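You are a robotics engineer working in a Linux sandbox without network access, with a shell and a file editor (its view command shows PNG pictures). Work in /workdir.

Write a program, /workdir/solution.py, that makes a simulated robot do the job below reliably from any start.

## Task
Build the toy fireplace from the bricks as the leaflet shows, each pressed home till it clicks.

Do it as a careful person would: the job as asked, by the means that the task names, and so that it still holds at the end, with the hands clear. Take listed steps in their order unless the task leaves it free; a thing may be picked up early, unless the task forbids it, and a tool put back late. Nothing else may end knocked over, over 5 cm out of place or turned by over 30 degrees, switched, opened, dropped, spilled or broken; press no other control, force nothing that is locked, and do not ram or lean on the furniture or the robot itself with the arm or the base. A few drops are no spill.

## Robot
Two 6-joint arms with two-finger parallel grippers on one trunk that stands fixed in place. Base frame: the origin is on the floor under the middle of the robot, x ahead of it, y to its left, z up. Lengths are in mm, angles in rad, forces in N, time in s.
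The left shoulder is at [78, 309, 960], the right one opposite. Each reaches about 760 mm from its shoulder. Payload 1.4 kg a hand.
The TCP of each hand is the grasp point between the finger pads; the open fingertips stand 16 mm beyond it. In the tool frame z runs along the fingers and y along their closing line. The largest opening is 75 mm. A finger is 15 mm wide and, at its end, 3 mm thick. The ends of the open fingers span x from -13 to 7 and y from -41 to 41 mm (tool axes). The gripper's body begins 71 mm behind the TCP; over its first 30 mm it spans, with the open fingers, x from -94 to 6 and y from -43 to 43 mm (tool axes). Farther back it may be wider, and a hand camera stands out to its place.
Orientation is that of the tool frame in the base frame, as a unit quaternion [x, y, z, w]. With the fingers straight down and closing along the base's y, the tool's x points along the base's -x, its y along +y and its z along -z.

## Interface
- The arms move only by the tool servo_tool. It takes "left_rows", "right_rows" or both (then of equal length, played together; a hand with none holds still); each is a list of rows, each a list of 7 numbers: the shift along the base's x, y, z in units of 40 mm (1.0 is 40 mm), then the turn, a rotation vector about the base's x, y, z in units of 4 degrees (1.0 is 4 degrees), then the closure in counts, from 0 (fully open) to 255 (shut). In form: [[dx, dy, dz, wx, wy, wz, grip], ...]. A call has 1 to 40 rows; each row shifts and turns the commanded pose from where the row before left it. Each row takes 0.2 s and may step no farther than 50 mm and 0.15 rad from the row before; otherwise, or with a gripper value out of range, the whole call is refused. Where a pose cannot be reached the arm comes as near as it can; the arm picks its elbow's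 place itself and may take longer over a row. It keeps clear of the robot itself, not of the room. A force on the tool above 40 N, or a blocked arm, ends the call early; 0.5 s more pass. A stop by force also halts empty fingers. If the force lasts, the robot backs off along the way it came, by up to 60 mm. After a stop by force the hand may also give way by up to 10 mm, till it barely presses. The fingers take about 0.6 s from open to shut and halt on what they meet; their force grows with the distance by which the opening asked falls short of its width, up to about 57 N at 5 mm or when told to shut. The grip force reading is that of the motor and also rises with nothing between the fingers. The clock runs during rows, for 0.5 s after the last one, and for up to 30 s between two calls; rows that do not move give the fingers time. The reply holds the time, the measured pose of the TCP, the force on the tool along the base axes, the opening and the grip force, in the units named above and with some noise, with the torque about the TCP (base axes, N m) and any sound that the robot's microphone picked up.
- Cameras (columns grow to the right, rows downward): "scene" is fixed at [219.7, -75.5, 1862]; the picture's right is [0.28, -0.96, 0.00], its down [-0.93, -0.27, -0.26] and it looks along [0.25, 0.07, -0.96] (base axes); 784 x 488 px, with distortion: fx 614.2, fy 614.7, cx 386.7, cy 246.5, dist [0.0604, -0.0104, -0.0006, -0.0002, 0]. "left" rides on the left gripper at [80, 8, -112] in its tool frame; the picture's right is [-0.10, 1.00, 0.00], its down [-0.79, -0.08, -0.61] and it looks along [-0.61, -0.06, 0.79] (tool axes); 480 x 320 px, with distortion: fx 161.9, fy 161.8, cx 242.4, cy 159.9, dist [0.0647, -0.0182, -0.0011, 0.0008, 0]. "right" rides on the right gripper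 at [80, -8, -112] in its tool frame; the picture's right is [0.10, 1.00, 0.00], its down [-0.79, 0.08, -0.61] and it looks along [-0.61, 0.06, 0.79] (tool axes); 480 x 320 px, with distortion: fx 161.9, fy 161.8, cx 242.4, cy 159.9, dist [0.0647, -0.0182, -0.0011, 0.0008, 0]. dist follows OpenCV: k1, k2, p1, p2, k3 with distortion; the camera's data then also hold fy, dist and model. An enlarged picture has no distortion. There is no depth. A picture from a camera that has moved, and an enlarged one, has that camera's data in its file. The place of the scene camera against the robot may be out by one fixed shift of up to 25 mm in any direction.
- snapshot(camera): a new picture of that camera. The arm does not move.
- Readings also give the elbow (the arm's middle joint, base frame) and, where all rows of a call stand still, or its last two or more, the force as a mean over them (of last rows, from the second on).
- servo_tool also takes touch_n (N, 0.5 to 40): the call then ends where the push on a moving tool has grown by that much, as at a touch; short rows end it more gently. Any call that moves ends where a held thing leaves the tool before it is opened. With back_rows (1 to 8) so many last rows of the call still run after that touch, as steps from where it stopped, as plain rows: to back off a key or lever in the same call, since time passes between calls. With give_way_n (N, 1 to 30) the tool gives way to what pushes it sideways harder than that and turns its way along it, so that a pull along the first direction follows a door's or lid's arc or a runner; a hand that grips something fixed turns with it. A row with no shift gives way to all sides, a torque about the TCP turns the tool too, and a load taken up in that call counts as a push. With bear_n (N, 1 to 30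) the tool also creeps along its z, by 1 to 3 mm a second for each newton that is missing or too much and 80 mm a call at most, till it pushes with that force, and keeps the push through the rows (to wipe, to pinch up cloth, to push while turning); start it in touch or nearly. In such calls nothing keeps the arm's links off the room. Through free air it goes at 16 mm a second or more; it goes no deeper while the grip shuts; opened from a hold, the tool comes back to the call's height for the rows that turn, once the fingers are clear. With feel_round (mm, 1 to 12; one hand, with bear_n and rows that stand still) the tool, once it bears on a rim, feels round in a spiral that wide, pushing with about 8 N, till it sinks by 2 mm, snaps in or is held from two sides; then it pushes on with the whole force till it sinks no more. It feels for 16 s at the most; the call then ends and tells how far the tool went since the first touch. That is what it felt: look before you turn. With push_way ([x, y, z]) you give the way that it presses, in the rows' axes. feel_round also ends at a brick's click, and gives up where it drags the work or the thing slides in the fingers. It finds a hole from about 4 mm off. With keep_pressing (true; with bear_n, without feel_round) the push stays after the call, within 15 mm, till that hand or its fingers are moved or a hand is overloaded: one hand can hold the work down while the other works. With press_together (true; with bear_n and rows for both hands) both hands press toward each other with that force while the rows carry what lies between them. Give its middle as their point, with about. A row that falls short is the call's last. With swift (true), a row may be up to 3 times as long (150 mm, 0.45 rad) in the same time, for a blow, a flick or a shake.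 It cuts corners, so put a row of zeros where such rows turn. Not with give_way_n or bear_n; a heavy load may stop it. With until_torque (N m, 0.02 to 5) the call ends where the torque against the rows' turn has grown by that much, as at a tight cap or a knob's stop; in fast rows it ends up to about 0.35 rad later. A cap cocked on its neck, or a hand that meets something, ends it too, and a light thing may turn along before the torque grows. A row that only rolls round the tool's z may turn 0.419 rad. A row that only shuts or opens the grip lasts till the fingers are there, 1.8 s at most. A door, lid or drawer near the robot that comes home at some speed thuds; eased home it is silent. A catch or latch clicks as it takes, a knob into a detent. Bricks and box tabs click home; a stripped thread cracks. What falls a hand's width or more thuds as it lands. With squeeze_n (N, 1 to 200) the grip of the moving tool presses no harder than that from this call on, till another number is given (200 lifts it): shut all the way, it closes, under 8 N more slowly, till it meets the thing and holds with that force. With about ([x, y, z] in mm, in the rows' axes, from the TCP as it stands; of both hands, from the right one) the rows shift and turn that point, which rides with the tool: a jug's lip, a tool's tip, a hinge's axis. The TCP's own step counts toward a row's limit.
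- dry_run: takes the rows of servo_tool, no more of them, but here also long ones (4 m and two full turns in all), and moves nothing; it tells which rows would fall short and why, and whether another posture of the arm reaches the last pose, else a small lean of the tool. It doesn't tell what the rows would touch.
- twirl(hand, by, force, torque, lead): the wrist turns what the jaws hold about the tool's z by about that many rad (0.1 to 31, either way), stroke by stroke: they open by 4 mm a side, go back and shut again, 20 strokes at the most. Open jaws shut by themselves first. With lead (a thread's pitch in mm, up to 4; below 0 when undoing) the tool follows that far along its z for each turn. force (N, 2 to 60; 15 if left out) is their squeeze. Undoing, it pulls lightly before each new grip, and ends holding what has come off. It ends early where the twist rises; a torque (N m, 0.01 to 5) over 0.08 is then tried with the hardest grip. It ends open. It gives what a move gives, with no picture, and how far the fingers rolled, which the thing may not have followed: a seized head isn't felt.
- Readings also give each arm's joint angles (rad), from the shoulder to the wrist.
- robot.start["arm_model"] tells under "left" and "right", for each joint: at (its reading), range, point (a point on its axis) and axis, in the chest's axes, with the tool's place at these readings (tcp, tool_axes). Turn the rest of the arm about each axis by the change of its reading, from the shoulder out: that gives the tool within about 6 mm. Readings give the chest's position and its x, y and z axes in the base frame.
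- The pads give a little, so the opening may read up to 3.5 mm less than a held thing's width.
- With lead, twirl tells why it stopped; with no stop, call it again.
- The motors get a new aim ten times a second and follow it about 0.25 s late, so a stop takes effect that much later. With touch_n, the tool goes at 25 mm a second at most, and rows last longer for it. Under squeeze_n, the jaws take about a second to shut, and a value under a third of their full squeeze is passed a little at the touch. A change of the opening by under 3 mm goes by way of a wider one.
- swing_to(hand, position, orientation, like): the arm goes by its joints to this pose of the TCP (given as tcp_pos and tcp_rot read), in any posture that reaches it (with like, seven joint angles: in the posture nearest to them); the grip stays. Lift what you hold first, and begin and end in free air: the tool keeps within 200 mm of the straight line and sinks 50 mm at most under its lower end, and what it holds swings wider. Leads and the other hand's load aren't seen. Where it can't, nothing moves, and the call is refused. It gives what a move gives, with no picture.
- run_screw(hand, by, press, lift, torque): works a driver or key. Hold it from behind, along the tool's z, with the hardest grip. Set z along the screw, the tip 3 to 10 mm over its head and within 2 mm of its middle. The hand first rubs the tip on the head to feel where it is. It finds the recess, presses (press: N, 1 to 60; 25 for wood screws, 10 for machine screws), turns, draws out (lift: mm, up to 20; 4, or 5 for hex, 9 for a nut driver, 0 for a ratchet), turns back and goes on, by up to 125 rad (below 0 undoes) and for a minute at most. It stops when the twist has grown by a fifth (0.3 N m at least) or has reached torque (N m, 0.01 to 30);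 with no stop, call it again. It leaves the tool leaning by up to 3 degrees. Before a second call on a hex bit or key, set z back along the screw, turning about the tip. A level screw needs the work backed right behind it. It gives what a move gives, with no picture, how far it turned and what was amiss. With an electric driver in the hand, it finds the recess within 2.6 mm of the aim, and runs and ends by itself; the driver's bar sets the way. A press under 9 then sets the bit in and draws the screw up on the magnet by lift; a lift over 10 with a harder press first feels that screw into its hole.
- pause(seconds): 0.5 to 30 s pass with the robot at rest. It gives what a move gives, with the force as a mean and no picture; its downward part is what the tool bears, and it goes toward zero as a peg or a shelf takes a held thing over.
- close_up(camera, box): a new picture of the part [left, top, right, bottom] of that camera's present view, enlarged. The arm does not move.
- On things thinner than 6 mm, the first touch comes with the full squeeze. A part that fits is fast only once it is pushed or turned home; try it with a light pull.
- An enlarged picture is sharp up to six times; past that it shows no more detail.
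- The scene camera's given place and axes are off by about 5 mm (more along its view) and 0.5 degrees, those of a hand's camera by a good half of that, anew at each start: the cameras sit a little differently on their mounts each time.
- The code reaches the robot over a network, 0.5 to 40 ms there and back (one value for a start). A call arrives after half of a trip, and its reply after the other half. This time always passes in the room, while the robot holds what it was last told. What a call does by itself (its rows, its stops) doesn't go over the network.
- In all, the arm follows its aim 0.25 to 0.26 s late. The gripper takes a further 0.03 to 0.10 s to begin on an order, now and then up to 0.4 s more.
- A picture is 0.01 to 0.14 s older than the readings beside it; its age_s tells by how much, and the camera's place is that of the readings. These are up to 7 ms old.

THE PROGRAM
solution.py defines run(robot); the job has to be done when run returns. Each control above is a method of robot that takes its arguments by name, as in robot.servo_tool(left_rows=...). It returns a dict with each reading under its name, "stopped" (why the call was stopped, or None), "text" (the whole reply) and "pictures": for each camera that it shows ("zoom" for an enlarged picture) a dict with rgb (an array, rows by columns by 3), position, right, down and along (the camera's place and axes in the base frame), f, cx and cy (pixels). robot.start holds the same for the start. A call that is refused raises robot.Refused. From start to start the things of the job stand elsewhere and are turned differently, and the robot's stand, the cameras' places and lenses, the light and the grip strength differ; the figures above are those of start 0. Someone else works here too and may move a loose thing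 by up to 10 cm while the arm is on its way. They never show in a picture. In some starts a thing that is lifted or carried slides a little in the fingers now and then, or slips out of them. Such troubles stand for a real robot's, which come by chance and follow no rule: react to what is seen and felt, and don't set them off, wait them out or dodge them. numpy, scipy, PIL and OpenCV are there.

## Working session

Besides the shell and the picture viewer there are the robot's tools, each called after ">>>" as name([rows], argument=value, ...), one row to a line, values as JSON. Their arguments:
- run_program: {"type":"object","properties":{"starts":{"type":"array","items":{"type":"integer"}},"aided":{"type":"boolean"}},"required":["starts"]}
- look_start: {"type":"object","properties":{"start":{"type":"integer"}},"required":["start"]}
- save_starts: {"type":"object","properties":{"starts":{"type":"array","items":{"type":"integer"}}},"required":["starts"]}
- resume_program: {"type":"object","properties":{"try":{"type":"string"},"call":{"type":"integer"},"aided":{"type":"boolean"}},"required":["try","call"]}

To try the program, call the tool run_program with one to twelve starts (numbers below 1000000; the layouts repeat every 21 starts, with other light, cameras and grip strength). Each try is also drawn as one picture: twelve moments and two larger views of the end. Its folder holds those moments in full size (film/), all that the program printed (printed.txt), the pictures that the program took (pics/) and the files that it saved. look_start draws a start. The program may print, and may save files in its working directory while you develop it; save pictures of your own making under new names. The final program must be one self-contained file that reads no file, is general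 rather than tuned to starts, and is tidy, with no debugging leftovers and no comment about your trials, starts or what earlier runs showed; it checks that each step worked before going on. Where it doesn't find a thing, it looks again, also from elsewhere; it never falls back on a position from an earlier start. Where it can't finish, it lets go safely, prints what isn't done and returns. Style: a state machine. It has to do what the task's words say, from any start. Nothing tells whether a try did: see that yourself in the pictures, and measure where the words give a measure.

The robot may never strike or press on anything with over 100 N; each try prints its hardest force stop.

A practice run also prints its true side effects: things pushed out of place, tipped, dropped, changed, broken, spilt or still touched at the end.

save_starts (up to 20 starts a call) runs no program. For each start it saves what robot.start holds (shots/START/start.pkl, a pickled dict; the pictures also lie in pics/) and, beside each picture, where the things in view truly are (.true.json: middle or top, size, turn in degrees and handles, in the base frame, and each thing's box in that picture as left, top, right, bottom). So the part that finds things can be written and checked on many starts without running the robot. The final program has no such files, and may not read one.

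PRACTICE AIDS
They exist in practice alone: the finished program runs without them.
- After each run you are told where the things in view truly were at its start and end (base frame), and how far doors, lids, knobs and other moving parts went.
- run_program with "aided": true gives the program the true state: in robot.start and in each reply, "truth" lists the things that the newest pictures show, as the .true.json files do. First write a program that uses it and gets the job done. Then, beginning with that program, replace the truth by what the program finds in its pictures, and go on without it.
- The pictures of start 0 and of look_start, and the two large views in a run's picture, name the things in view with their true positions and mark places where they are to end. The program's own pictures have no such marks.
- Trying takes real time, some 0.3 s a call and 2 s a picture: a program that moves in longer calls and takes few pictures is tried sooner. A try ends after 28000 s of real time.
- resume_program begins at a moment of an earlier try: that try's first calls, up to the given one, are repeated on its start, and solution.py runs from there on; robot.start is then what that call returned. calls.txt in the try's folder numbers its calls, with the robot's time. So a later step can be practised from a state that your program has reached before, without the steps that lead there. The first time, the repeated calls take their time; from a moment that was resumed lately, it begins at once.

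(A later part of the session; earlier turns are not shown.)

```bash
cd /workdir && ls && ls runs | tail -8 && wc -l src/*.py exp/{rec,dbg,cfg}.py && for r in runs/015_*; do echo $r; grep -c . $r/log.txt; grep -n '!!' $r/log.txt; done
```

```text
__pycache__
build.sh
dev.py
exp
lg.sh
lib.py
mont.py
pics
runs
shots
show.sh
solution.py
src
start0
sub.py
tmp
013_start6
013_start8
014_start3
014_start6
014_start8
015_start3
015_start6
015_start8
  151 src/a_base.py
  140 src/b_shapes.py
  253 src/c_vision.py
  224 src/d_arm.py
  166 src/e_table.py
  328 src/f_plan.py
  537 src/g_builder.py
   30 exp/rec.py
   66 exp/dbg.py
    1 exp/cfg.py
 1896 total
runs/015_start3
528
527:!! The fireplace is built.
runs/015_start6
517
30:!! PICK: the black 1x4 brick is not where it was
98:!! PICK: the beige 2x3 plate is not where it was
263:!! PICK: the white 1x2 brick is not where it was
516:!! The fireplace is built.
runs/015_start8
540
310:!! SET_DOWN: the left arm fell short
323:!! SET_DOWN: the left arm fell short
336:!! SET_DOWN: the left arm fell short
350:!! SET_DOWN: the left arm fell short
539:!! The fireplace is built.
```

```bash
cd /workdir && cat src/g_builder.py
```

```text
# ---------------------------------------------------------------- the state machine

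State = enum.Enum("State", "FIND_PLATE CALIBRATE SURVEY CHOOSE SEARCH RAKE DRAG PICK SET_DOWN CARRY SEAT "
                           "CHECK PRESS INSPECT RECOVER WITHDRAW DONE")

LOOKING = 46.0
LIGHT_PUSH = 4.0
SUNK = 2.0
PATIENCE = 14


class Builder:
    """Each state is the method of the same name; it does its step, checks it, and names the next state."""

    def __init__(self, robot):
        self.sounds = []
        self.arms = [Arm(robot, side, self.sounds) for side in ("right", "left")]
        self.dice = np.random.default_rng(0)
        self.out = set(self.arms)
        self.site = self.base = self.move = None
        self.setbacks, self.plate_lost, self.finished = 0, True, False

    @property
    def clicked(self):
        return self.sounds[-1:] == ["click"]

    def run(self):
        state = State.FIND_PLATE
        while state is not State.DONE:
            try:
                state = getattr(self, state.name.lower())()
            except Trouble as trouble:
                print(f"{state.name}: {trouble}")
                self.setbacks += 1
                state = State.RECOVER if self.setbacks <= PATIENCE else State.WITHDRAW

    # ------------------------------------------------------------ moving about

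    def travel(self, arm, end):
        """Takes an arm to a pose, high enough to clear all things. The other arm makes room first."""
        for other in self.out - {arm}:
            self.park(other)
        self.out.add(arm)
        self.cruise(arm, end)

    def load(self, arm):
        """The move, if this arm holds its piece."""
        return self.move if self.move and self.move.arm is arm and self.move.holding else None

    def park(self, arm):
        self.cruise(arm, shift(230, arm.outward * 450, arm.chain.shoulder[1]) @ turn(z=0.6 * arm.outward) @ FINGERS_DOWN)
        self.out.discard(arm)

    def cruise(self, arm, end):
        if self.site is None:
            return arm.follow(arm.swing(end, min(arm.tool[2, 3], end[2, 3])))
        load = self.load(arm)
        points, level, options = self.site.obstacles(load and load.piece), self.site.table.level, []

        def berth(tool):
            gap = clearance(tool, (arm.width, arm.opening), points, level)
            return min(gap, load.piece.shape.hull.gap(carry(inv(tool @ load.held), points)).min()) if load else gap

        wanted = min(berth(arm.tool) - 1, berth(end) - 1, 15)
        for height in level + np.array([65, 90, 120, 150, 180, 220, 270]):
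            way = arm.swing(end, height)
            options.append((min(map(berth, way)), way))
            if options[-1][0] >= wanted:
                break
        return arm.follow(max(options, key=lambda option: option[0])[1])

    def lookouts(self, arm):
        for out, side, rise, tilt in ((420, -160, 90, 24), (420, 160, 90, 24), (230, 160, 75, 8), (230, -160, 75, 8)):
            x, y = arm.chain.foot + (out, side * arm.outward)
            yield shift(x, y, arm.chain.shoulder[1] + rise) @ turn(y=-tilt * DEG) @ FINGERS_DOWN

    def vantage(self, arm, place, roll=0.0, heights=(100, 200)):
        """A pose from which the arm's camera sees the place past the fingers; None if it reaches none."""
        facing = turn(z=np.arctan2(*(place[:2] - arm.chain.foot)[::-1]))
        points = self.site.obstacles() if self.site else np.zeros((0, 3))
        for lean, tilt, across, height in self.dice.uniform((-0.2, -0.1, -0.5, heights[0]),
                                                            (0.2, 0.6, 0.5, heights[1]), (600, 4)):
            tool = facing @ turn(x=lean, y=-tilt) @ turn(z=roll) @ FINGERS_DOWN
            camera = tool @ arm.mount
            ray = camera[:3, :3] @ (across, -0.45, 1)
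            tool[:3, 3] = place - camera[:3, 3] + ray * (height + camera[2, 3]) / ray[2]
            if (250 < tool[0, 3] < max(place[0] + 30, 350) and norm(ray[:2]) < -1.1 * ray[2] and arm.room(tool) > 0.1
                    and clearance(tool, (WIDEST,), points, place[2]) > 18):
                return tool
        return None

    def stand_over(self, place, heights):
        """Brings a camera, the nearer one if it can, to where it sees the place well."""
        for arm in sorted(self.arms, key=lambda arm: norm(place[:2] - arm.chain.foot) - 80 * (arm in self.out)):
            tool = self.vantage(arm, place, self.dice.uniform(-0.8, 0.8), heights)
            if tool is not None:
                self.travel(arm, tool)
                return arm
        return None

    def let_go(self, rise):
        move, arm = self.move, self.move.arm
        for extra in (0, 3, 6):
            arm.grip(move.release + extra, free=False)
            if arm.width > move.release - 2:
                move.holding = False
                return arm.lift(rise)
        raise Trouble("the fingers do not open")

    # ------------------------------------------------------------ looking

    def screens(self, arm):
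        load = self.load(arm)
        return arm.screens() + ([load.piece.shape.hull.moved(inv(arm.eye) @ load.held)] if load else [])

    def spot_plate(self, arm):
        """The base plate's pose, wherever the arm's camera now sees it; else None."""
        picture = arm.enlarge(np.r_[0, 0, arm.view.size])
        stats = cv2.connectedComponentsWithStats(green_mask(picture.rgb))[2][1:]
        for x, y, w, h, area in stats[np.argsort(-stats[:, cv2.CC_STAT_AREA])[:2]]:
            if area > 300:
                near = arm.look(picture.rays(list(itertools.product((x - 8, x + w + 8), (y - 8, y + h + 8)))))
                seen = find_base(near, arm.camera, self.screens(arm), self.site.built if self.site else ())
                if seen is not None:
                    return levelled(arm.camera @ seen)
        return None

    def scan(self, arm):
        """Looks over the table from where the arm is: strikes off bricks that are gone and enters new ones."""
        site, camera, (w, h) = self.site, arm.camera, arm.view.size
        pictures = [arm.enlarge((left, 0, left + 0.53 * w, 0.53 * h)) for left in (0, 0.47 * w)]
        patches = site.table.add(pictures, camera, arm.screens(), arm.table_colour, site.things())
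        site.loose = [piece for piece in site.loose if not site.table.lacks(piece, camera)]
        for middle, radius in patches:
            ray = middle - camera[:3, 3]
            in_view = arm.view.shows(arm.view.project(carry(inv(camera), middle + radius * COMPASS)), 14).all()
            if in_view and norm(ray[:2]) < -1.3 * ray[2] and radius < 90:
                picture = arm.look_at(middle, radius + 32)
                known = [shape.hull.moved(inv(camera) @ place) for shape, place in site.things()]
                for piece in identify(picture, camera, arm.screens() + known, arm.table_colour, middle, radius + 25):
                    site.enter(piece)
            site.doubt(middle)

    def look_at_model(self, arm):
        """Corrects the base plate's pose from a picture of all of it."""
        parts, view = parts_of(self.site.built), inv(arm.camera)
        picture = arm.look(carry(view @ self.base, skin_of(parts) * (1.2, 1.3, 1)))
        fit = fit_parts(picture, parts, view @ self.base, self.screens(arm), 13, (5, 5, 5, 0.02, 0.02, 0.05),
                        turns=np.arange(-3, 4) * 0.02, count=3)
        self.plate_lost = fit.quality < 0.68
        if self.plate_lost:
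            raise Trouble("the base plate is not where it was")
        self.note_base(arm.camera @ fit.T)
        return fit

    def note_base(self, base):
        self.base, self.site.plate.place = base, levelled(base, self.site.table.level)

    def sight(self, span):
        """Takes a close look at the piece of the move, which lies loose, and corrects its pose."""
        move, arm, shape = self.move, self.move.arm, self.move.piece.shape
        if shape is BASE:
            fit = self.look_at_model(arm)
        else:
            picture = arm.look_at(carry(move.start, shape.middle), shape.radius + span + 5)
            fit = fit_parts(picture, alone(shape), inv(arm.camera) @ move.start, arm.screens(), span,
                            (5, 5, 3, 0.01, 0.01, 0.1), turns=np.arange(-2, 3) * span / shape.radius / 4, count=2)
            if fit.quality < 0.6:
                self.site.lose(move.piece)
                raise Trouble(f"the {shape.name} is not where it was")
        move.piece.place = move.start = levelled(arm.camera @ fit.T)

    def gauge(self, span=3.0, again=True):
        """Measures the piece under the hand against its goal; gives its offset (base plate's axes)."""
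        move, arm, parts = self.move, self.move.arm, parts_of(self.site.built)
        shape, seen = move.piece.shape, inv(arm.eye) @ move.held
        ring = COMPASS * (shape.radius + 14 + span)
        foot = carry(inv(arm.camera) @ self.base, move.target[:3, 3] * (1, 1, 0) + ring)
        picture = arm.look(np.vstack([carry(seen, shape.middle + ring), foot]))
        model = fit_parts(picture, parts, inv(arm.camera) @ self.base, arm.screens() + [shape.hull.moved(seen)],
                          span, (5, 5, 5, 0.02, 0.02, 0.05), turns=(-0.02, 0, 0.02), count=2)
        if model.quality < 0.7 and again:
            self.look_at_model(arm)
            return self.gauge(again=False)
        walls = [solid.moved(model.T @ place) for kind, place in parts[1:] for solid in kind.solids]
        piece = fit_parts(picture, alone(shape), seen, arm.screens() + walls, 0, (0.7, 0.7, 0.7, 0.01, 0.01, 0.01))
        if piece.quality < 0.7 or not move.holding:
            anew = fit_parts(picture, alone(shape), seen, arm.screens() + walls, 5, (3, 3, 3, 0.03, 0.03, 0.03), count=2)
            piece = max(piece, anew, key=lambda fit: fit.quality)
        if min(piece.quality, model.quality) < 0.55:
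            raise Trouble(f"the {shape.name} is not seen at its place")
        self.note_base(arm.camera @ model.T)
        move.held = arm.eye @ piece.T
        return (inv(model.T) @ piece.T - move.target)[:3, 3]

    def check_grip(self):
        move, width = self.move, self.move.arm.width
        if abs(width + 1.2 - move.grasp.width) > 3:
            raise Trouble(f"the fingers stand {width:.0f} mm apart, which does not fit the {move.piece.shape.name}")

    def look_in_hand(self):
        move, arm, shape = self.move, self.move.arm, self.move.piece.shape
        self.check_grip()
        picture = arm.look_at(carry(arm.tool @ move.held, shape.middle), shape.radius + 10)
        fit = fit_parts(picture, alone(shape), inv(arm.eye) @ move.held, arm.screens(), 4, (3, 3, 3, 0.03, 0.03, 0.03))
        if fit.quality < 0.6:
            raise Trouble(f"the {shape.name} does not sit right in the fingers")
        move.held = arm.eye @ fit.T

    # ------------------------------------------------------------ handling

    def reach_for_piece(self):
        """Brings the open hand down to its grasp of the move's piece, looking at it on the way."""
        move, arm = self.move, self.move.arm
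        arm.opening = move.opening
        self.travel(arm, shift(z=HOVER) @ move.start @ move.grasp.tool)
        self.sight(9)
        above = move.piece.shape.height + STUD_HEIGHT + 4 - carry(move.grasp.tool, UP * TIP)[2]
        for rise, tolerance in ((above, 1.5), (0, 1.0)):
            for _ in range(3):
                arm.follow([shift(z=rise) @ move.start @ move.grasp.tool], pace=8)
                self.sight(3)
                if norm((shift(z=rise) @ move.start @ move.grasp.tool - arm.tool)[:3, 3]) < tolerance:
                    break
        move.held = inv(arm.tool) @ move.start
        if norm((inv(move.held) - move.grasp.tool)[:3, 3]) > 3:
            raise Trouble(f"the fingers do not get down beside the {move.piece.shape.name}")

    def over_goal(self, offset):
        """The hand's pose that brings the piece to its goal, but for an offset (base plate's axes)."""
        return self.base @ shift(*offset) @ self.move.target @ inv(self.move.held)

    def line_up(self, offset, tolerance):
        for _ in range(3):
            self.move.arm.follow([self.over_goal(offset)], pace=6)
            miss = self.gauge() - offset
            if miss[2] > 3.5:
                raise Trouble(f"something is under the {self.move.piece.shape.name}")
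            if norm(miss[:2]) < tolerance:
                break

    def bear(self, offset, forces, yaws=0.0, points=0.0):
        """Puts forces on the piece, which stands this far off its goal; each with a yaw, and at a point beside its middle."""
        move, arm, reads = self.move, self.move.arm, []
        for force, yaw, point in zip(forces, np.zeros(len(forces)) + yaws, np.zeros_like(forces) + points):
            stand = arm.reading_for(self.over_goal(offset) @ move.held @ turn(z=yaw) @ inv(move.held))
            reads.append(arm.leaning(stand, self.base[:3, :3] @ force, carry(move.held, point)))
        arm.play(reads, rest=2, free=False)

    def feel(self):
        """Gauges a piece that stands on the model, which may have slid along with it."""
        move, arm = self.move, self.move.arm
        place = arm.tool @ move.held
        adrift = (place - self.base @ move.target)[:2, 3]
        self.base = shift(*adrift / 2) @ self.base
        off = self.gauge(min(8, 3 + norm(adrift) / 2))
        ray = self.base[:3, :3].T @ (place - arm.camera)[:3, 3]
        depth_error = np.clip(off[2] - np.clip(off[2], LEAD_IN, STUD_HEIGHT), -0.8, 0.8) * (off[2] > SUNK)
        return off - np.r_[ray[:2] / ray[2] * depth_error, 0]

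    def nudge(self, off, strength):
        """Wriggles the piece toward its goal, where it drops onto the studs."""
        way = -unit(off * (1, 1, 0))
        shares = np.array([0.3, 0.6, 0.8, 1, 1, 1, 1, 0.5, 0]) * strength
        yaws = np.r_[0.5, -1, 1, -1, 1, -1, 1, -1, 0] * 0.5 / self.move.piece.shape.radius
        self.bear(UP * STUD_HEIGHT, LIGHT_PUSH * (shares[:, None] * way - UP), yaws)

    def push_home(self, rocking):
        most = min(12 + 3 * self.move.piece.shape.sockets, 29)
        ramp = np.linspace(LIGHT_PUSH, most, 6)
        circle = np.arange(14.0 if rocking else 2)
        forces = np.r_[ramp, 0 * circle + most, ramp[-2::-2]]
        points = np.zeros((len(forces), 3))
        points[6:-3, :2] = rocking * np.c_[np.cos(circle), np.sin(circle)] * np.minimum(3 + circle, 10)[:, None]
        self.bear(0 * UP, -forces[:, None] * UP, points=points)

    def work_in(self, press):
        """Works the piece, which hangs just over its place, onto its studs. Tells if it went on."""
        move = self.move
        off = (inv(self.base) @ move.arm.tool @ move.held - move.target)[:3, 3]
        self.bear(np.r_[off[:2], min(off[2], STUD_HEIGHT)], np.outer((-0.5, -1), LIGHT_PUSH * UP))
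        off, went_on = self.feel(), False
        for attempt in range(5):
            if off[2] > SUNK and (attempt or off[2] > LEAD_IN + 0.3 or norm(off[:2]) > 0.5):
                self.nudge(off, 0.3 + 0.07 * attempt)
                off = self.feel()
            if norm(off[:2]) < 1.2 or off[2] < SUNK:
                for rocking in (False, True) if press else ():
                    if not self.clicked and (off[2] < SUNK or not rocking):
                        self.push_home(rocking)
                        off = 0 * UP if self.clicked else self.feel()
                went_on = off[2] < (SUNK if press else STUD_HEIGHT + 0.5)
            if went_on or norm(off[:2]) > 6:
                break
        self.bear(off, np.zeros((1, 3)))
        return went_on

    # ------------------------------------------------------------ the states

    def find_plate(self):
        for arm in sorted(self.arms, key=lambda arm: arm not in self.out):
            arm.opening = 0 if self.load(arm) else LOOKING
            for tool in self.lookouts(arm):
                self.travel(arm, tool)
                base = self.spot_plate(arm)
                if base is not None and self.site:
                    self.note_base(base)
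                    self.plate_lost = False
                    return self.resume()
                if base is not None:
                    self.base = base
                    return State.CALIBRATE
        raise Trouble("the base plate is nowhere to be seen")

    def calibrate(self):
        """Learns the errors of each arm's readings by looking at the base plate from several sides."""
        sights = []
        for arm in sorted(self.arms, key=lambda arm: arm not in self.out):
            arm.opening, eyes, colours = LOOKING, [], []
            for roll in np.linspace(-1.5, 1.5, 6):
                tool = self.vantage(arm, self.base[:3, 3], roll)
                if tool is None:
                    continue
                self.travel(arm, tool)
                picture = arm.look_at(self.base[:3, 3], 135)
                seen = find_base(picture, arm.camera, arm.screens())
                if seen is not None:
                    sights.append((arm, arm.read, nearest_twin(seen, inv(arm.camera) @ self.base, BASE.period)))
                    colours.append(colour_round(picture, seen))
                if len(eyes) < 3:
                    eye = find_fingers(arm.look(carry(inv(arm.mount), [(6, 0, 8)])), arm.mount, arm.width)
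                    eyes += [] if eye is None else [to_twist(inv(arm.mount) @ eye)]
            if not eyes or len(colours) < 3:
                raise Trouble(f"the {arm.side} camera saw too little to be calibrated")
            arm.eye, arm.table_colour = arm.mount @ from_twist(np.median(eyes, 0)), np.median(colours, 0)
        self.base, misfits = fit_errors(sights, self.base)
        if np.sum(misfits > 6) > 1:
            raise Trouble("the sights of the base plate do not agree")
        self.site, self.plate_lost = Site(self.arms, self.base), False
        return State.SURVEY

    def survey(self):
        for arm in sorted(self.arms, key=lambda arm: arm not in self.out):
            for tool in self.lookouts(arm):
                self.travel(arm, tool)
                self.scan(arm)
        self.site.table.outline(self.site.plate.place)
        return State.CHOOSE

    def search(self):
        """Takes a closer look where something was lost or not made out; if nothing is left, at the whole table."""
        site = self.site
        while site.doubts and site.missing():
            arm = self.stand_over(site.doubts.pop(), (130, 190))
            if arm:
                doubts = list(site.doubts)
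                self.scan(arm)
                site.doubts = [place for place in site.doubts if any(place is old for old in doubts)]
        if not site.missing():
            return State.CHOOSE
        self.setbacks += 4
        if self.setbacks > PATIENCE:
            raise Trouble("not found: " + ", ".join(kind.name for kind in site.missing()))
        return State.SURVEY

    def choose(self):
        site, self.move = self.site, None
        if len(site.built) == len(GOALS):
            return State.INSPECT
        if site.missing():
            return State.SEARCH
        self.move = site.next_move()
        self.base = site.plate.place
        if self.move is None:
            raise Trouble("no way is found to go on")
        return State.DRAG if self.move.piece is site.plate else State.PICK if self.move.grasp.width else State.RAKE

    def pick(self):
        move, arm = self.move, self.move.arm
        self.reach_for_piece()
        arm.grip(0, free=False)
        self.check_grip()
        move.holding = True
        arm.lift(HOVER)
        self.check_grip()
        return State.CARRY if move.goal else State.SET_DOWN

    def set_down(self):
        move, arm = self.move, self.move.arm
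        self.travel(arm, shift(z=HOVER) @ move.target @ inv(move.held))
        self.look_in_hand()
        arm.follow([shift(z=-0.5) @ move.target @ inv(move.held)], pace=8, free=False)
        move.piece.place = move.start = move.target
        self.let_go(HOVER)
        self.sight(6)
        return State.CHOOSE

    def drag(self):
        """Slides the base plate by two of its studs."""
        move, arm = self.move, self.move.arm
        self.reach_for_piece()
        arm.grip(0, free=False)
        self.check_grip()
        arm.follow([between(move.start, levelled(move.target, move.start[2, 3]), t) @ inv(move.held)
                    for t in np.linspace(0.1, 1, 10)], pace=8, free=False)
        self.note_base(levelled(arm.tool @ move.held))
        self.let_go(HOVER)
        self.look_at_model(arm)
        return State.CHOOSE

    def rake(self):
        """Draws a piece that is too far off to be grasped nearer with the closed fingertips."""
        move, arm = self.move, self.move.arm
        pull = (move.target - move.start)[:3, 3]
        arm.opening = 0
        self.travel(arm, shift(z=20) @ move.start @ move.grasp.tool)
        self.sight(9)
        arm.follow([shift(z=5) @ move.start @ move.grasp.tool], pace=8)
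        self.sight(3)
        stands = [shift(*pull * t) @ move.start @ move.grasp.tool for t in np.linspace(0, 1, int(norm(pull) / 4))]
        arm.play([arm.leaning(arm.reading_for(stand), -3 * UP, TIP * UP) for stand in stands[:1] * 3 + stands], free=False)
        move.piece.place = move.start = shift(*pull) @ move.start
        arm.follow([shift(z=HOVER) @ stands[-1]], pace=15)
        self.sight(12)
        return State.CHOOSE

    def carry(self):
        """Brings the piece to just over its place."""
        move, arm, built = self.move, self.move.arm, frozenset(self.site.built)
        sidestep = berth_of(move.goal, built)[0]
        self.travel(arm, self.over_goal(sidestep + UP * headroom(move.goal, built)))
        self.look_in_hand()
        self.look_at_model(arm)
        above = self.over_goal(sidestep + UP * headroom(move.goal, built))
        if norm((above - arm.tool)[:2, 3]) > 1.5:
            arm.follow([above], pace=6)
        self.line_up(sidestep + UP * (STUD_HEIGHT + 6), 3)
        return State.SEAT

    def seat(self):
        """Works the piece onto its studs. It is pressed home in the hand where the fingers have room for that."""
        move, built = self.move, frozenset(self.site.built)
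        self.sounds.clear()
        for _ in range(3):
            self.line_up(berth_of(move.goal, built)[0] / 4 + UP * (STUD_HEIGHT + 2.5), 1.4)
            move.placed = True
            if self.work_in(press=move.piece.shape is not HEARTH):
                self.let_go(headroom(move.goal, built) + 10)
                return State.CHECK
            move.placed = False
        raise Trouble(f"the {move.piece.shape.name} does not go onto its studs")

    def check(self):
        move, site = self.move, self.site
        move.held = inv(move.arm.tool) @ self.base @ shift(z=0 if self.clicked else 2) @ move.target
        off = self.gauge(5)
        move.piece.place = levelled(move.arm.tool @ move.held)
        if norm(off) < 2.5 and (self.clicked or move.presses > 2):
            site.loose.remove(move.piece)
            site.built.append(move.goal)
            self.setbacks = 0
            return State.CHOOSE
        if move.presses > 2:
            move.placed = False
            raise Trouble(f"the {move.piece.shape.name} does not go home")
        return State.PRESS

    def press(self):
        """Pushes a piece that stands in its place home with the fingertips on its studs."""
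        move = self.move
        move.presses += 1
        move.arm, grasp = self.site.pressing(move)
        arm, rise = move.arm, headroom(move.goal, self.site.built)
        arm.opening, place = grasp.width, self.base @ shift(z=2) @ move.target
        self.travel(arm, shift(z=rise) @ place @ grasp.tool)
        for height in (7, 2):
            move.held = inv(arm.tool) @ place
            self.gauge(5)
            place = levelled(arm.tool @ move.held)
            arm.follow([shift(z=height) @ place @ grasp.tool], pace=6)
        move.held = inv(shift(z=-2) @ arm.tool) @ place
        self.work_in(press=True)
        arm.lift(rise)
        return State.CHECK

    def inspect(self):
        self.finished = True
        return State.WITHDRAW

    def recover(self):
        """Gets the hand clear after a step that failed."""
        move = self.move
        if move:
            arm = move.arm
            move.piece.failures += 1
            if move.holding and arm.width < 5:
                move.holding = False
                if not move.placed:
                    move.piece.place = arm.tool @ move.held
                    self.site.lose(move.piece)
            if move.holding and not move.placed:
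                arm.lift(HOVER)
            else:
                self.let_go(HOVER)
        return State.FIND_PLATE if self.plate_lost else self.resume()

    def resume(self):
        move = self.move
        if move and move.holding:
            if move.goal and move.piece.failures % 3:
                return State.CARRY
            move.goal, move.target = None, move.start
            return State.SET_DOWN
        if move and move.placed:
            if move.presses < 3:
                return State.PRESS
            self.site.lose(move.piece)
        return State.CHOOSE

    def withdraw(self):
        """Lets go, takes the hands out of the way, and tells what is not done."""
        try:
            if self.move:
                self.let_go(HOVER)
            for arm in list(self.out):
                self.park(arm)
        except Trouble as trouble:
            print(f"The hands could not be cleared: {trouble}")
        left = [goal.shape.name for goal in GOALS if not self.site or goal not in self.site.built]
        print("The fireplace is built." if self.finished else "Not done: " + (", ".join(left) or "the last check"))
        return State.DONE


def run(robot):
    Builder(robot).run()
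```

```bash
cd /workdir && cat src/a_base.py src/b_shapes.py
```

```text
"""Builds the toy fireplace of the leaflet on the green base plate."""
import enum
import functools
import itertools
import re

import cv2
import numpy as np
from scipy.sparse.csgraph import connected_components
from scipy.spatial import ConvexHull, cKDTree
from scipy.spatial.transform import Rotation

# ---------------------------------------------------------------- poses (4 x 4, mm)

UP = np.array([0.0, 0.0, 1.0])
COMPASS = np.array([(1.0, 0, 0), (-1, 0, 0), (0, 1, 0), (0, -1, 0)])
DEG = np.pi / 180


def pose(place=(0, 0, 0), axes=np.eye(3)):
    T = np.eye(4)
    T[:3, :3], T[:3, 3] = axes, place
    return T


def shift(x=0.0, y=0.0, z=0.0):
    return pose((x, y, z))


def turn(x=0.0, y=0.0, z=0.0):
    return pose(axes=cv2.Rodrigues(np.array([x, y, z], float))[0])


def inv(T):
    return pose(-T[:3, :3].T @ T[:3, 3], T[:3, :3].T)


def carry(T, points):
    return np.asarray(points, float) @ T[:3, :3].T + T[:3, 3]


def from_twist(v):
    return shift(*v[:3]) @ turn(*v[3:])


def to_twist(T):
    return np.r_[T[:3, 3], Rotation.from_matrix(T[:3, :3]).as_rotvec()]


def between(a, b, t):
    spin = to_twist(b @ inv(a))[3:]
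    return pose(a[:3, 3] + (b - a)[:3, 3] * t, (turn(*(spin * t)) @ a)[:3, :3])


def yaw_of(T):
    return np.arctan2(T[1, 0] - T[0, 1], T[0, 0] + T[1, 1])


def lean_of(T):
    return np.arccos(np.clip(T[2, 2], -1, 1))


def wrap(angle, period=2 * np.pi):
    return (angle + period / 2) % period - period / 2


def levelled(T, z=None):
    return shift(T[0, 3], T[1, 3], T[2, 3] if z is None else z) @ turn(z=yaw_of(T))


def nearest_twin(T, like, period):
    """Of the poses that a brick's symmetry makes look alike, the one nearest to the given one."""
    return T @ turn(z=period * round(yaw_of(inv(T) @ like) / period))


def norm(v):
    return np.linalg.norm(v, axis=-1)


def unit(v):
    return v / np.maximum(norm(v), 1e-9)[..., None]


def dot(a, b):
    return (a * b).sum(-1)


FINGERS_DOWN = turn(y=np.pi)


# ---------------------------------------------------------------- kinematics

class Chain:
    """The six joints of one arm: a turret, three parallel hinges and a two-joint wrist."""

    def __init__(self, model, chest):
        used = [i for i, axis in enumerate(model["axis"]) if norm(np.array(axis)) > 0.5]
        self.at = np.array(model["at"])[used]
        self.limits = np.array(model["range"])[used]
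        self.points = carry(chest, np.array(model["point"])[used])
        self.axes = unit(np.array(model["axis"])[used] @ chest[:3, :3].T)
        self.tool = chest @ pose(model["tcp"], Rotation.from_matrix(np.array(model["tool_axes"]).T).as_matrix())
        p, a = self.points, self.axes
        self.foot = p[0, :2]
        self.wrist = carry(inv(self.tool), p[4] + a[4] * dot(p[5] - p[4], a[4]))
        self.shoulder = np.array([norm(p[1, :2] - self.foot), p[1, 2]])
        self.upper, self.fore = norm(p[2] - p[1]), norm(p[3] - p[2])
        self.drop = norm(np.cross(p[3] - p[4], a[4]))
        out = unit(np.r_[p[3, :2] - self.foot, 0])
        side = np.cross(UP, out)
        self.signs = np.sign(dot(a, np.array([UP, side, side, side, out, self.tool[:3, 2]])))
        self.zero = self.at - self.signs * self._angles(self.tool[None])[0][0]

    def _angles(self, T):
        wrist = T[:, :3, :3] @ self.wrist + T[:, :3, 3]
        flat = wrist[:, :2] - self.foot
        out = np.c_[unit(flat), np.zeros(len(T))]
        side = np.cross(UP, out)
        z = T[:, :3, 2]
        pitch = np.arctan2(-dot(z, out), -z[:, 2])
        fifth = out * np.cos(pitch)[:, None] - UP * np.sin(pitch)[:, None]
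        r = norm(flat) + self.drop * np.sin(pitch) - self.shoulder[0]
        h = wrist[:, 2] + self.drop * np.cos(pitch) - self.shoulder[1]
        span = np.hypot(r, h)
        elbow = np.arccos(np.clip((span ** 2 - self.upper ** 2 - self.fore ** 2)
                                  / (2 * self.upper * self.fore), -1, 1))
        lift = np.arctan2(r, h) - np.arctan2(self.fore * np.sin(elbow), self.upper + self.fore * np.cos(elbow))
        roll = np.arctan2(dot(T[:, :3, 1], fifth), -dot(T[:, :3, 0], fifth))
        angles = np.c_[np.arctan2(flat[:, 1], flat[:, 0]), lift, elbow, pitch - lift - elbow,
                       np.arcsin(np.clip(dot(z, side), -1, 1)), roll]
        return angles, self.upper + self.fore - span

    def joints(self, T):
        return self.zero + self.signs * self._angles(T[None])[0][0]

    def room(self, poses, offsets=0):
        """For each tool pose, the least distance of a joint from its end (rad); below 0 it is out of reach."""
        angles, slack = self._angles(np.reshape(poses, (-1, 4, 4)))
        q = self.zero + self.signs * angles - offsets
        ends = np.minimum(q - self.limits[:, 0], self.limits[:, 1] - q).min(1)
        return np.minimum(ends, (slack - 2) / 100).reshape(np.shape(poses)[:-2])

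    def forward(self, q):
        """The tool's pose, and each joint's point and axis."""
        T, points, axes = np.eye(4), [], []
        for p, a, angle in zip(self.points, self.axes, q - self.at):
            points.append(carry(T, p))
            axes.append(T[:3, :3] @ a)
            T = T @ pose(p) @ turn(*(a * angle)) @ pose(-p)
        return T @ self.tool, np.array(points), np.array(axes)


# ---------------------------------------------------------------- the bricks and the leaflet

PITCH, BRICK, PLATE = 16.0, 19.2, 6.4
STUD_RADIUS, STUD_BORE, STUD_HEIGHT = 4.65, 2.9, 4.25
SEAM = 0.2


def prism(profile, half_width):
    return np.array([(x, y, z) for y in (-half_width, half_width) for x, z in profile], float)


def line_samples(a, b, spacing=1.2):
    count = max(2, int(norm(b - a) / spacing))
    along = (np.arange(count)[:, None] + 0.5) / count
    return np.c_[a + along * (b - a), np.tile(unit(b - a), (count, 1))]


def ring_samples(centre, radius, count):
    a = (np.arange(count) + 0.5) * 2 * np.pi / count
    return np.c_[centre + radius * np.c_[np.cos(a), np.sin(a), 0 * a], -np.sin(a), np.cos(a), 0 * a]


class Solid:
    """A convex body."""

    def __init__(self, corners, planes=None):
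        self.corners = np.asarray(corners, float)
        self.planes = np.unique(ConvexHull(corners).equations.round(6), axis=0) if planes is None else planes

    def moved(self, T):
        return Solid(carry(T, self.corners), self.planes @ inv(T))

    def gap(self, points):
        return (points @ self.planes[:, :3].T + self.planes[:, 3]).max(-1)

    def hides(self, points, margin):
        """Which of the points it hides from an eye at the origin, when grown by the margin."""
        rate = points @ self.planes[:, :3].T
        rate[np.abs(rate) < 1e-9] = 1e-9
        t = (margin - self.planes[:, 3]) / rate
        return np.where(rate < 0, t, 0).max(1) < np.minimum(np.where(rate > 0, t, 1).min(1), 1)


class Shape:
    """A kind of brick. Its origin is the middle of its underside; x runs along it, and down a slope."""

    def __init__(self, name, colour, nx, ny, height, form="box"):
        self.name, self.colour, self.height, self.form = name, np.array(colour), height, form
        self.half = a, b = np.array([nx, ny]) * PITCH / 2 - SEAM
        count = {"slope": 1, "round": 24}.get(form, 4 if nx == ny else 2)
        self.period = 2 * np.pi / count
        self.twins = np.array([turn(z=k * self.period) for k in range(count)])
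        cells = [((i - (nx - 1) / 2) * PITCH, (j - (ny - 1) / 2) * PITCH, height)
                 for i in range(nx) for j in range(ny)]
        self.sockets = 2 * ny if form == "arch" else nx * ny
        self.studs = np.array([c for c in cells if form != "slope" or c[0] < 0])
        if form == "round":
            edges = [ring_samples((0, 0, z), a, 40) for z in (0, height)]
            self.solids = [Solid(np.vstack(edges)[::2, :3])]
        else:
            profile = [(-a, 0), (a, 0), (a, height), (-a, height)]
            parts = [profile]
            if form == "slope":
                profile = [(-a, 0), (a, 0), (a, PLATE), (-SEAM, height), (-a, height)]
                parts = [profile]
            elif form == "arch":
                leg, crown = a - PITCH + 2 * SEAM, height - PLATE
                profile = [(leg, 0), (a, 0), (a, height), (-a, height), (-a, 0), (-leg, 0)]
                parts = [[(s * leg, 0), (s * a, 0), (s * a, height), (s * leg, height)] for s in (-1, 1)]
                parts.append([(-a, crown), (a, crown), (a, height), (-a, height)])
            self.solids = [Solid(prism(part, b)) for part in parts]
            c, n = prism(profile, b), len(profile)
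            edges = [line_samples(c[i], c[i + n]) for i in range(n)]
            edges += [line_samples(c[i + k], c[(i + 1) % n + k]) for i in range(n - (form == "arch")) for k in (0, n)]
        outline = sum(map(len, edges))
        for stud in self.studs:
            top = stud + UP * STUD_HEIGHT
            edges += [ring_samples(top, STUD_RADIUS, 16), ring_samples(top, STUD_BORE, 16),
                      ring_samples(stud, STUD_RADIUS, 8)]
        self.edges = np.vstack(edges)
        self.edges[:, 2] = np.maximum(self.edges[:, 2], SEAM)
        self.on_stud = np.arange(len(self.edges)) >= outline
        self.corners = np.vstack([s.corners for s in self.solids])
        self.radius = norm(self.corners[:, :2]).max()
        self.middle = UP * (height + STUD_HEIGHT / 2) / 2
        self.hull = Solid(self.edges[ConvexHull(self.edges[:, :3]).vertices, :3])
        self.skin = self.edges[::2, :3]


def alone(shape):
    return [(shape, np.eye(4))]


# A colour is a tint (red, green, blue) and a brightness, as logarithms against those of the table.
GREY, IVORY = (0.07, -0.02, -0.05, -0.05), (0.1, -0.02, -0.08, 0.36)
BASE = Shape("green base plate", (-0.3, 0.6, -0.3, -0.8), 10, 6, PLATE)
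BLACK = Shape("black 1x4 brick", (0.1, -0.01, -0.09, -1.1), 4, 1, BRICK)
FLAME = Shape("orange sloped brick", (0.85, 0.07, -0.92, -0.15), 2, 2, BRICK, "slope")
HEARTH = Shape("beige 2x3 plate", (0.26, 0.04, -0.3, 0.09), 3, 2, PLATE)
RED = Shape("red 2x2 brick", (0.92, -0.38, -0.54, -0.48), 2, 2, BRICK)
ARCH = Shape("white arch", IVORY, 6, 2, BRICK, "arch")
WHITE = Shape("white 1x2 brick", IVORY, 2, 1, BRICK)
MANTEL = Shape("brown 2x4 plate", (0.43, -0.03, -0.4, -0.78), 4, 2, PLATE)
HOOD = Shape("grey sloped brick", GREY, 2, 2, BRICK, "slope")
CHIMNEY = Shape("grey 2x2 brick", GREY, 2, 2, BRICK)
CANDLE = Shape("yellow round brick", (0.76, 0.37, -1.13, -0.17), 1, 1, BRICK, "round")


class Goal:
    """A brick's place on the base plate, by the column and the row (from the back) of its middle."""

    def __init__(self, shape, column, row, height=0.0, yaw=0):
        self.shape = shape
        self.place = shift((column - 4.5) * PITCH, (2.5 - row) * PITCH, PLATE + height) @ turn(z=yaw * DEG)


SHELF = 3 * BRICK + PLATE
LEAFLET = (
    (Goal(BLACK, 4.5, 0),),
    (Goal(BLACK, 4.5, 0, BRICK),),
    (Goal(FLAME, 4.5, 1.5, yaw=-90),),
    (Goal(HEARTH, 3, 3.5), Goal(HEARTH, 6, 3.5)),
    (Goal(RED, 1.5, 1.5), Goal(RED, 7.5, 1.5)),
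    (Goal(RED, 1.5, 1.5, BRICK), Goal(RED, 7.5, 1.5, BRICK)),
    (Goal(ARCH, 4.5, 1.5, 2 * BRICK), Goal(WHITE, 1, 1.5, 2 * BRICK, 90), Goal(WHITE, 8, 1.5, 2 * BRICK, 90)),
    (Goal(MANTEL, 2.5, 1.5, 3 * BRICK), Goal(MANTEL, 6.5, 1.5, 3 * BRICK)),
    (Goal(HOOD, 3.5, 1.5, SHELF, 180), Goal(HOOD, 5.5, 1.5, SHELF)),
    (Goal(CHIMNEY, 4.5, 1.5, SHELF + BRICK), Goal(CANDLE, 1, 2, SHELF), Goal(CANDLE, 8, 2, SHELF)),
)
GOALS = [goal for step in LEAFLET for goal in step]
KINDS = list(dict.fromkeys(goal.shape for goal in GOALS))


def parts_of(built):
    return alone(BASE) + [(goal.shape, goal.place) for goal in built]


def skin_of(parts):
    return np.vstack([np.zeros((0, 3))] + [carry(place, shape.skin) for shape, place in parts])
```

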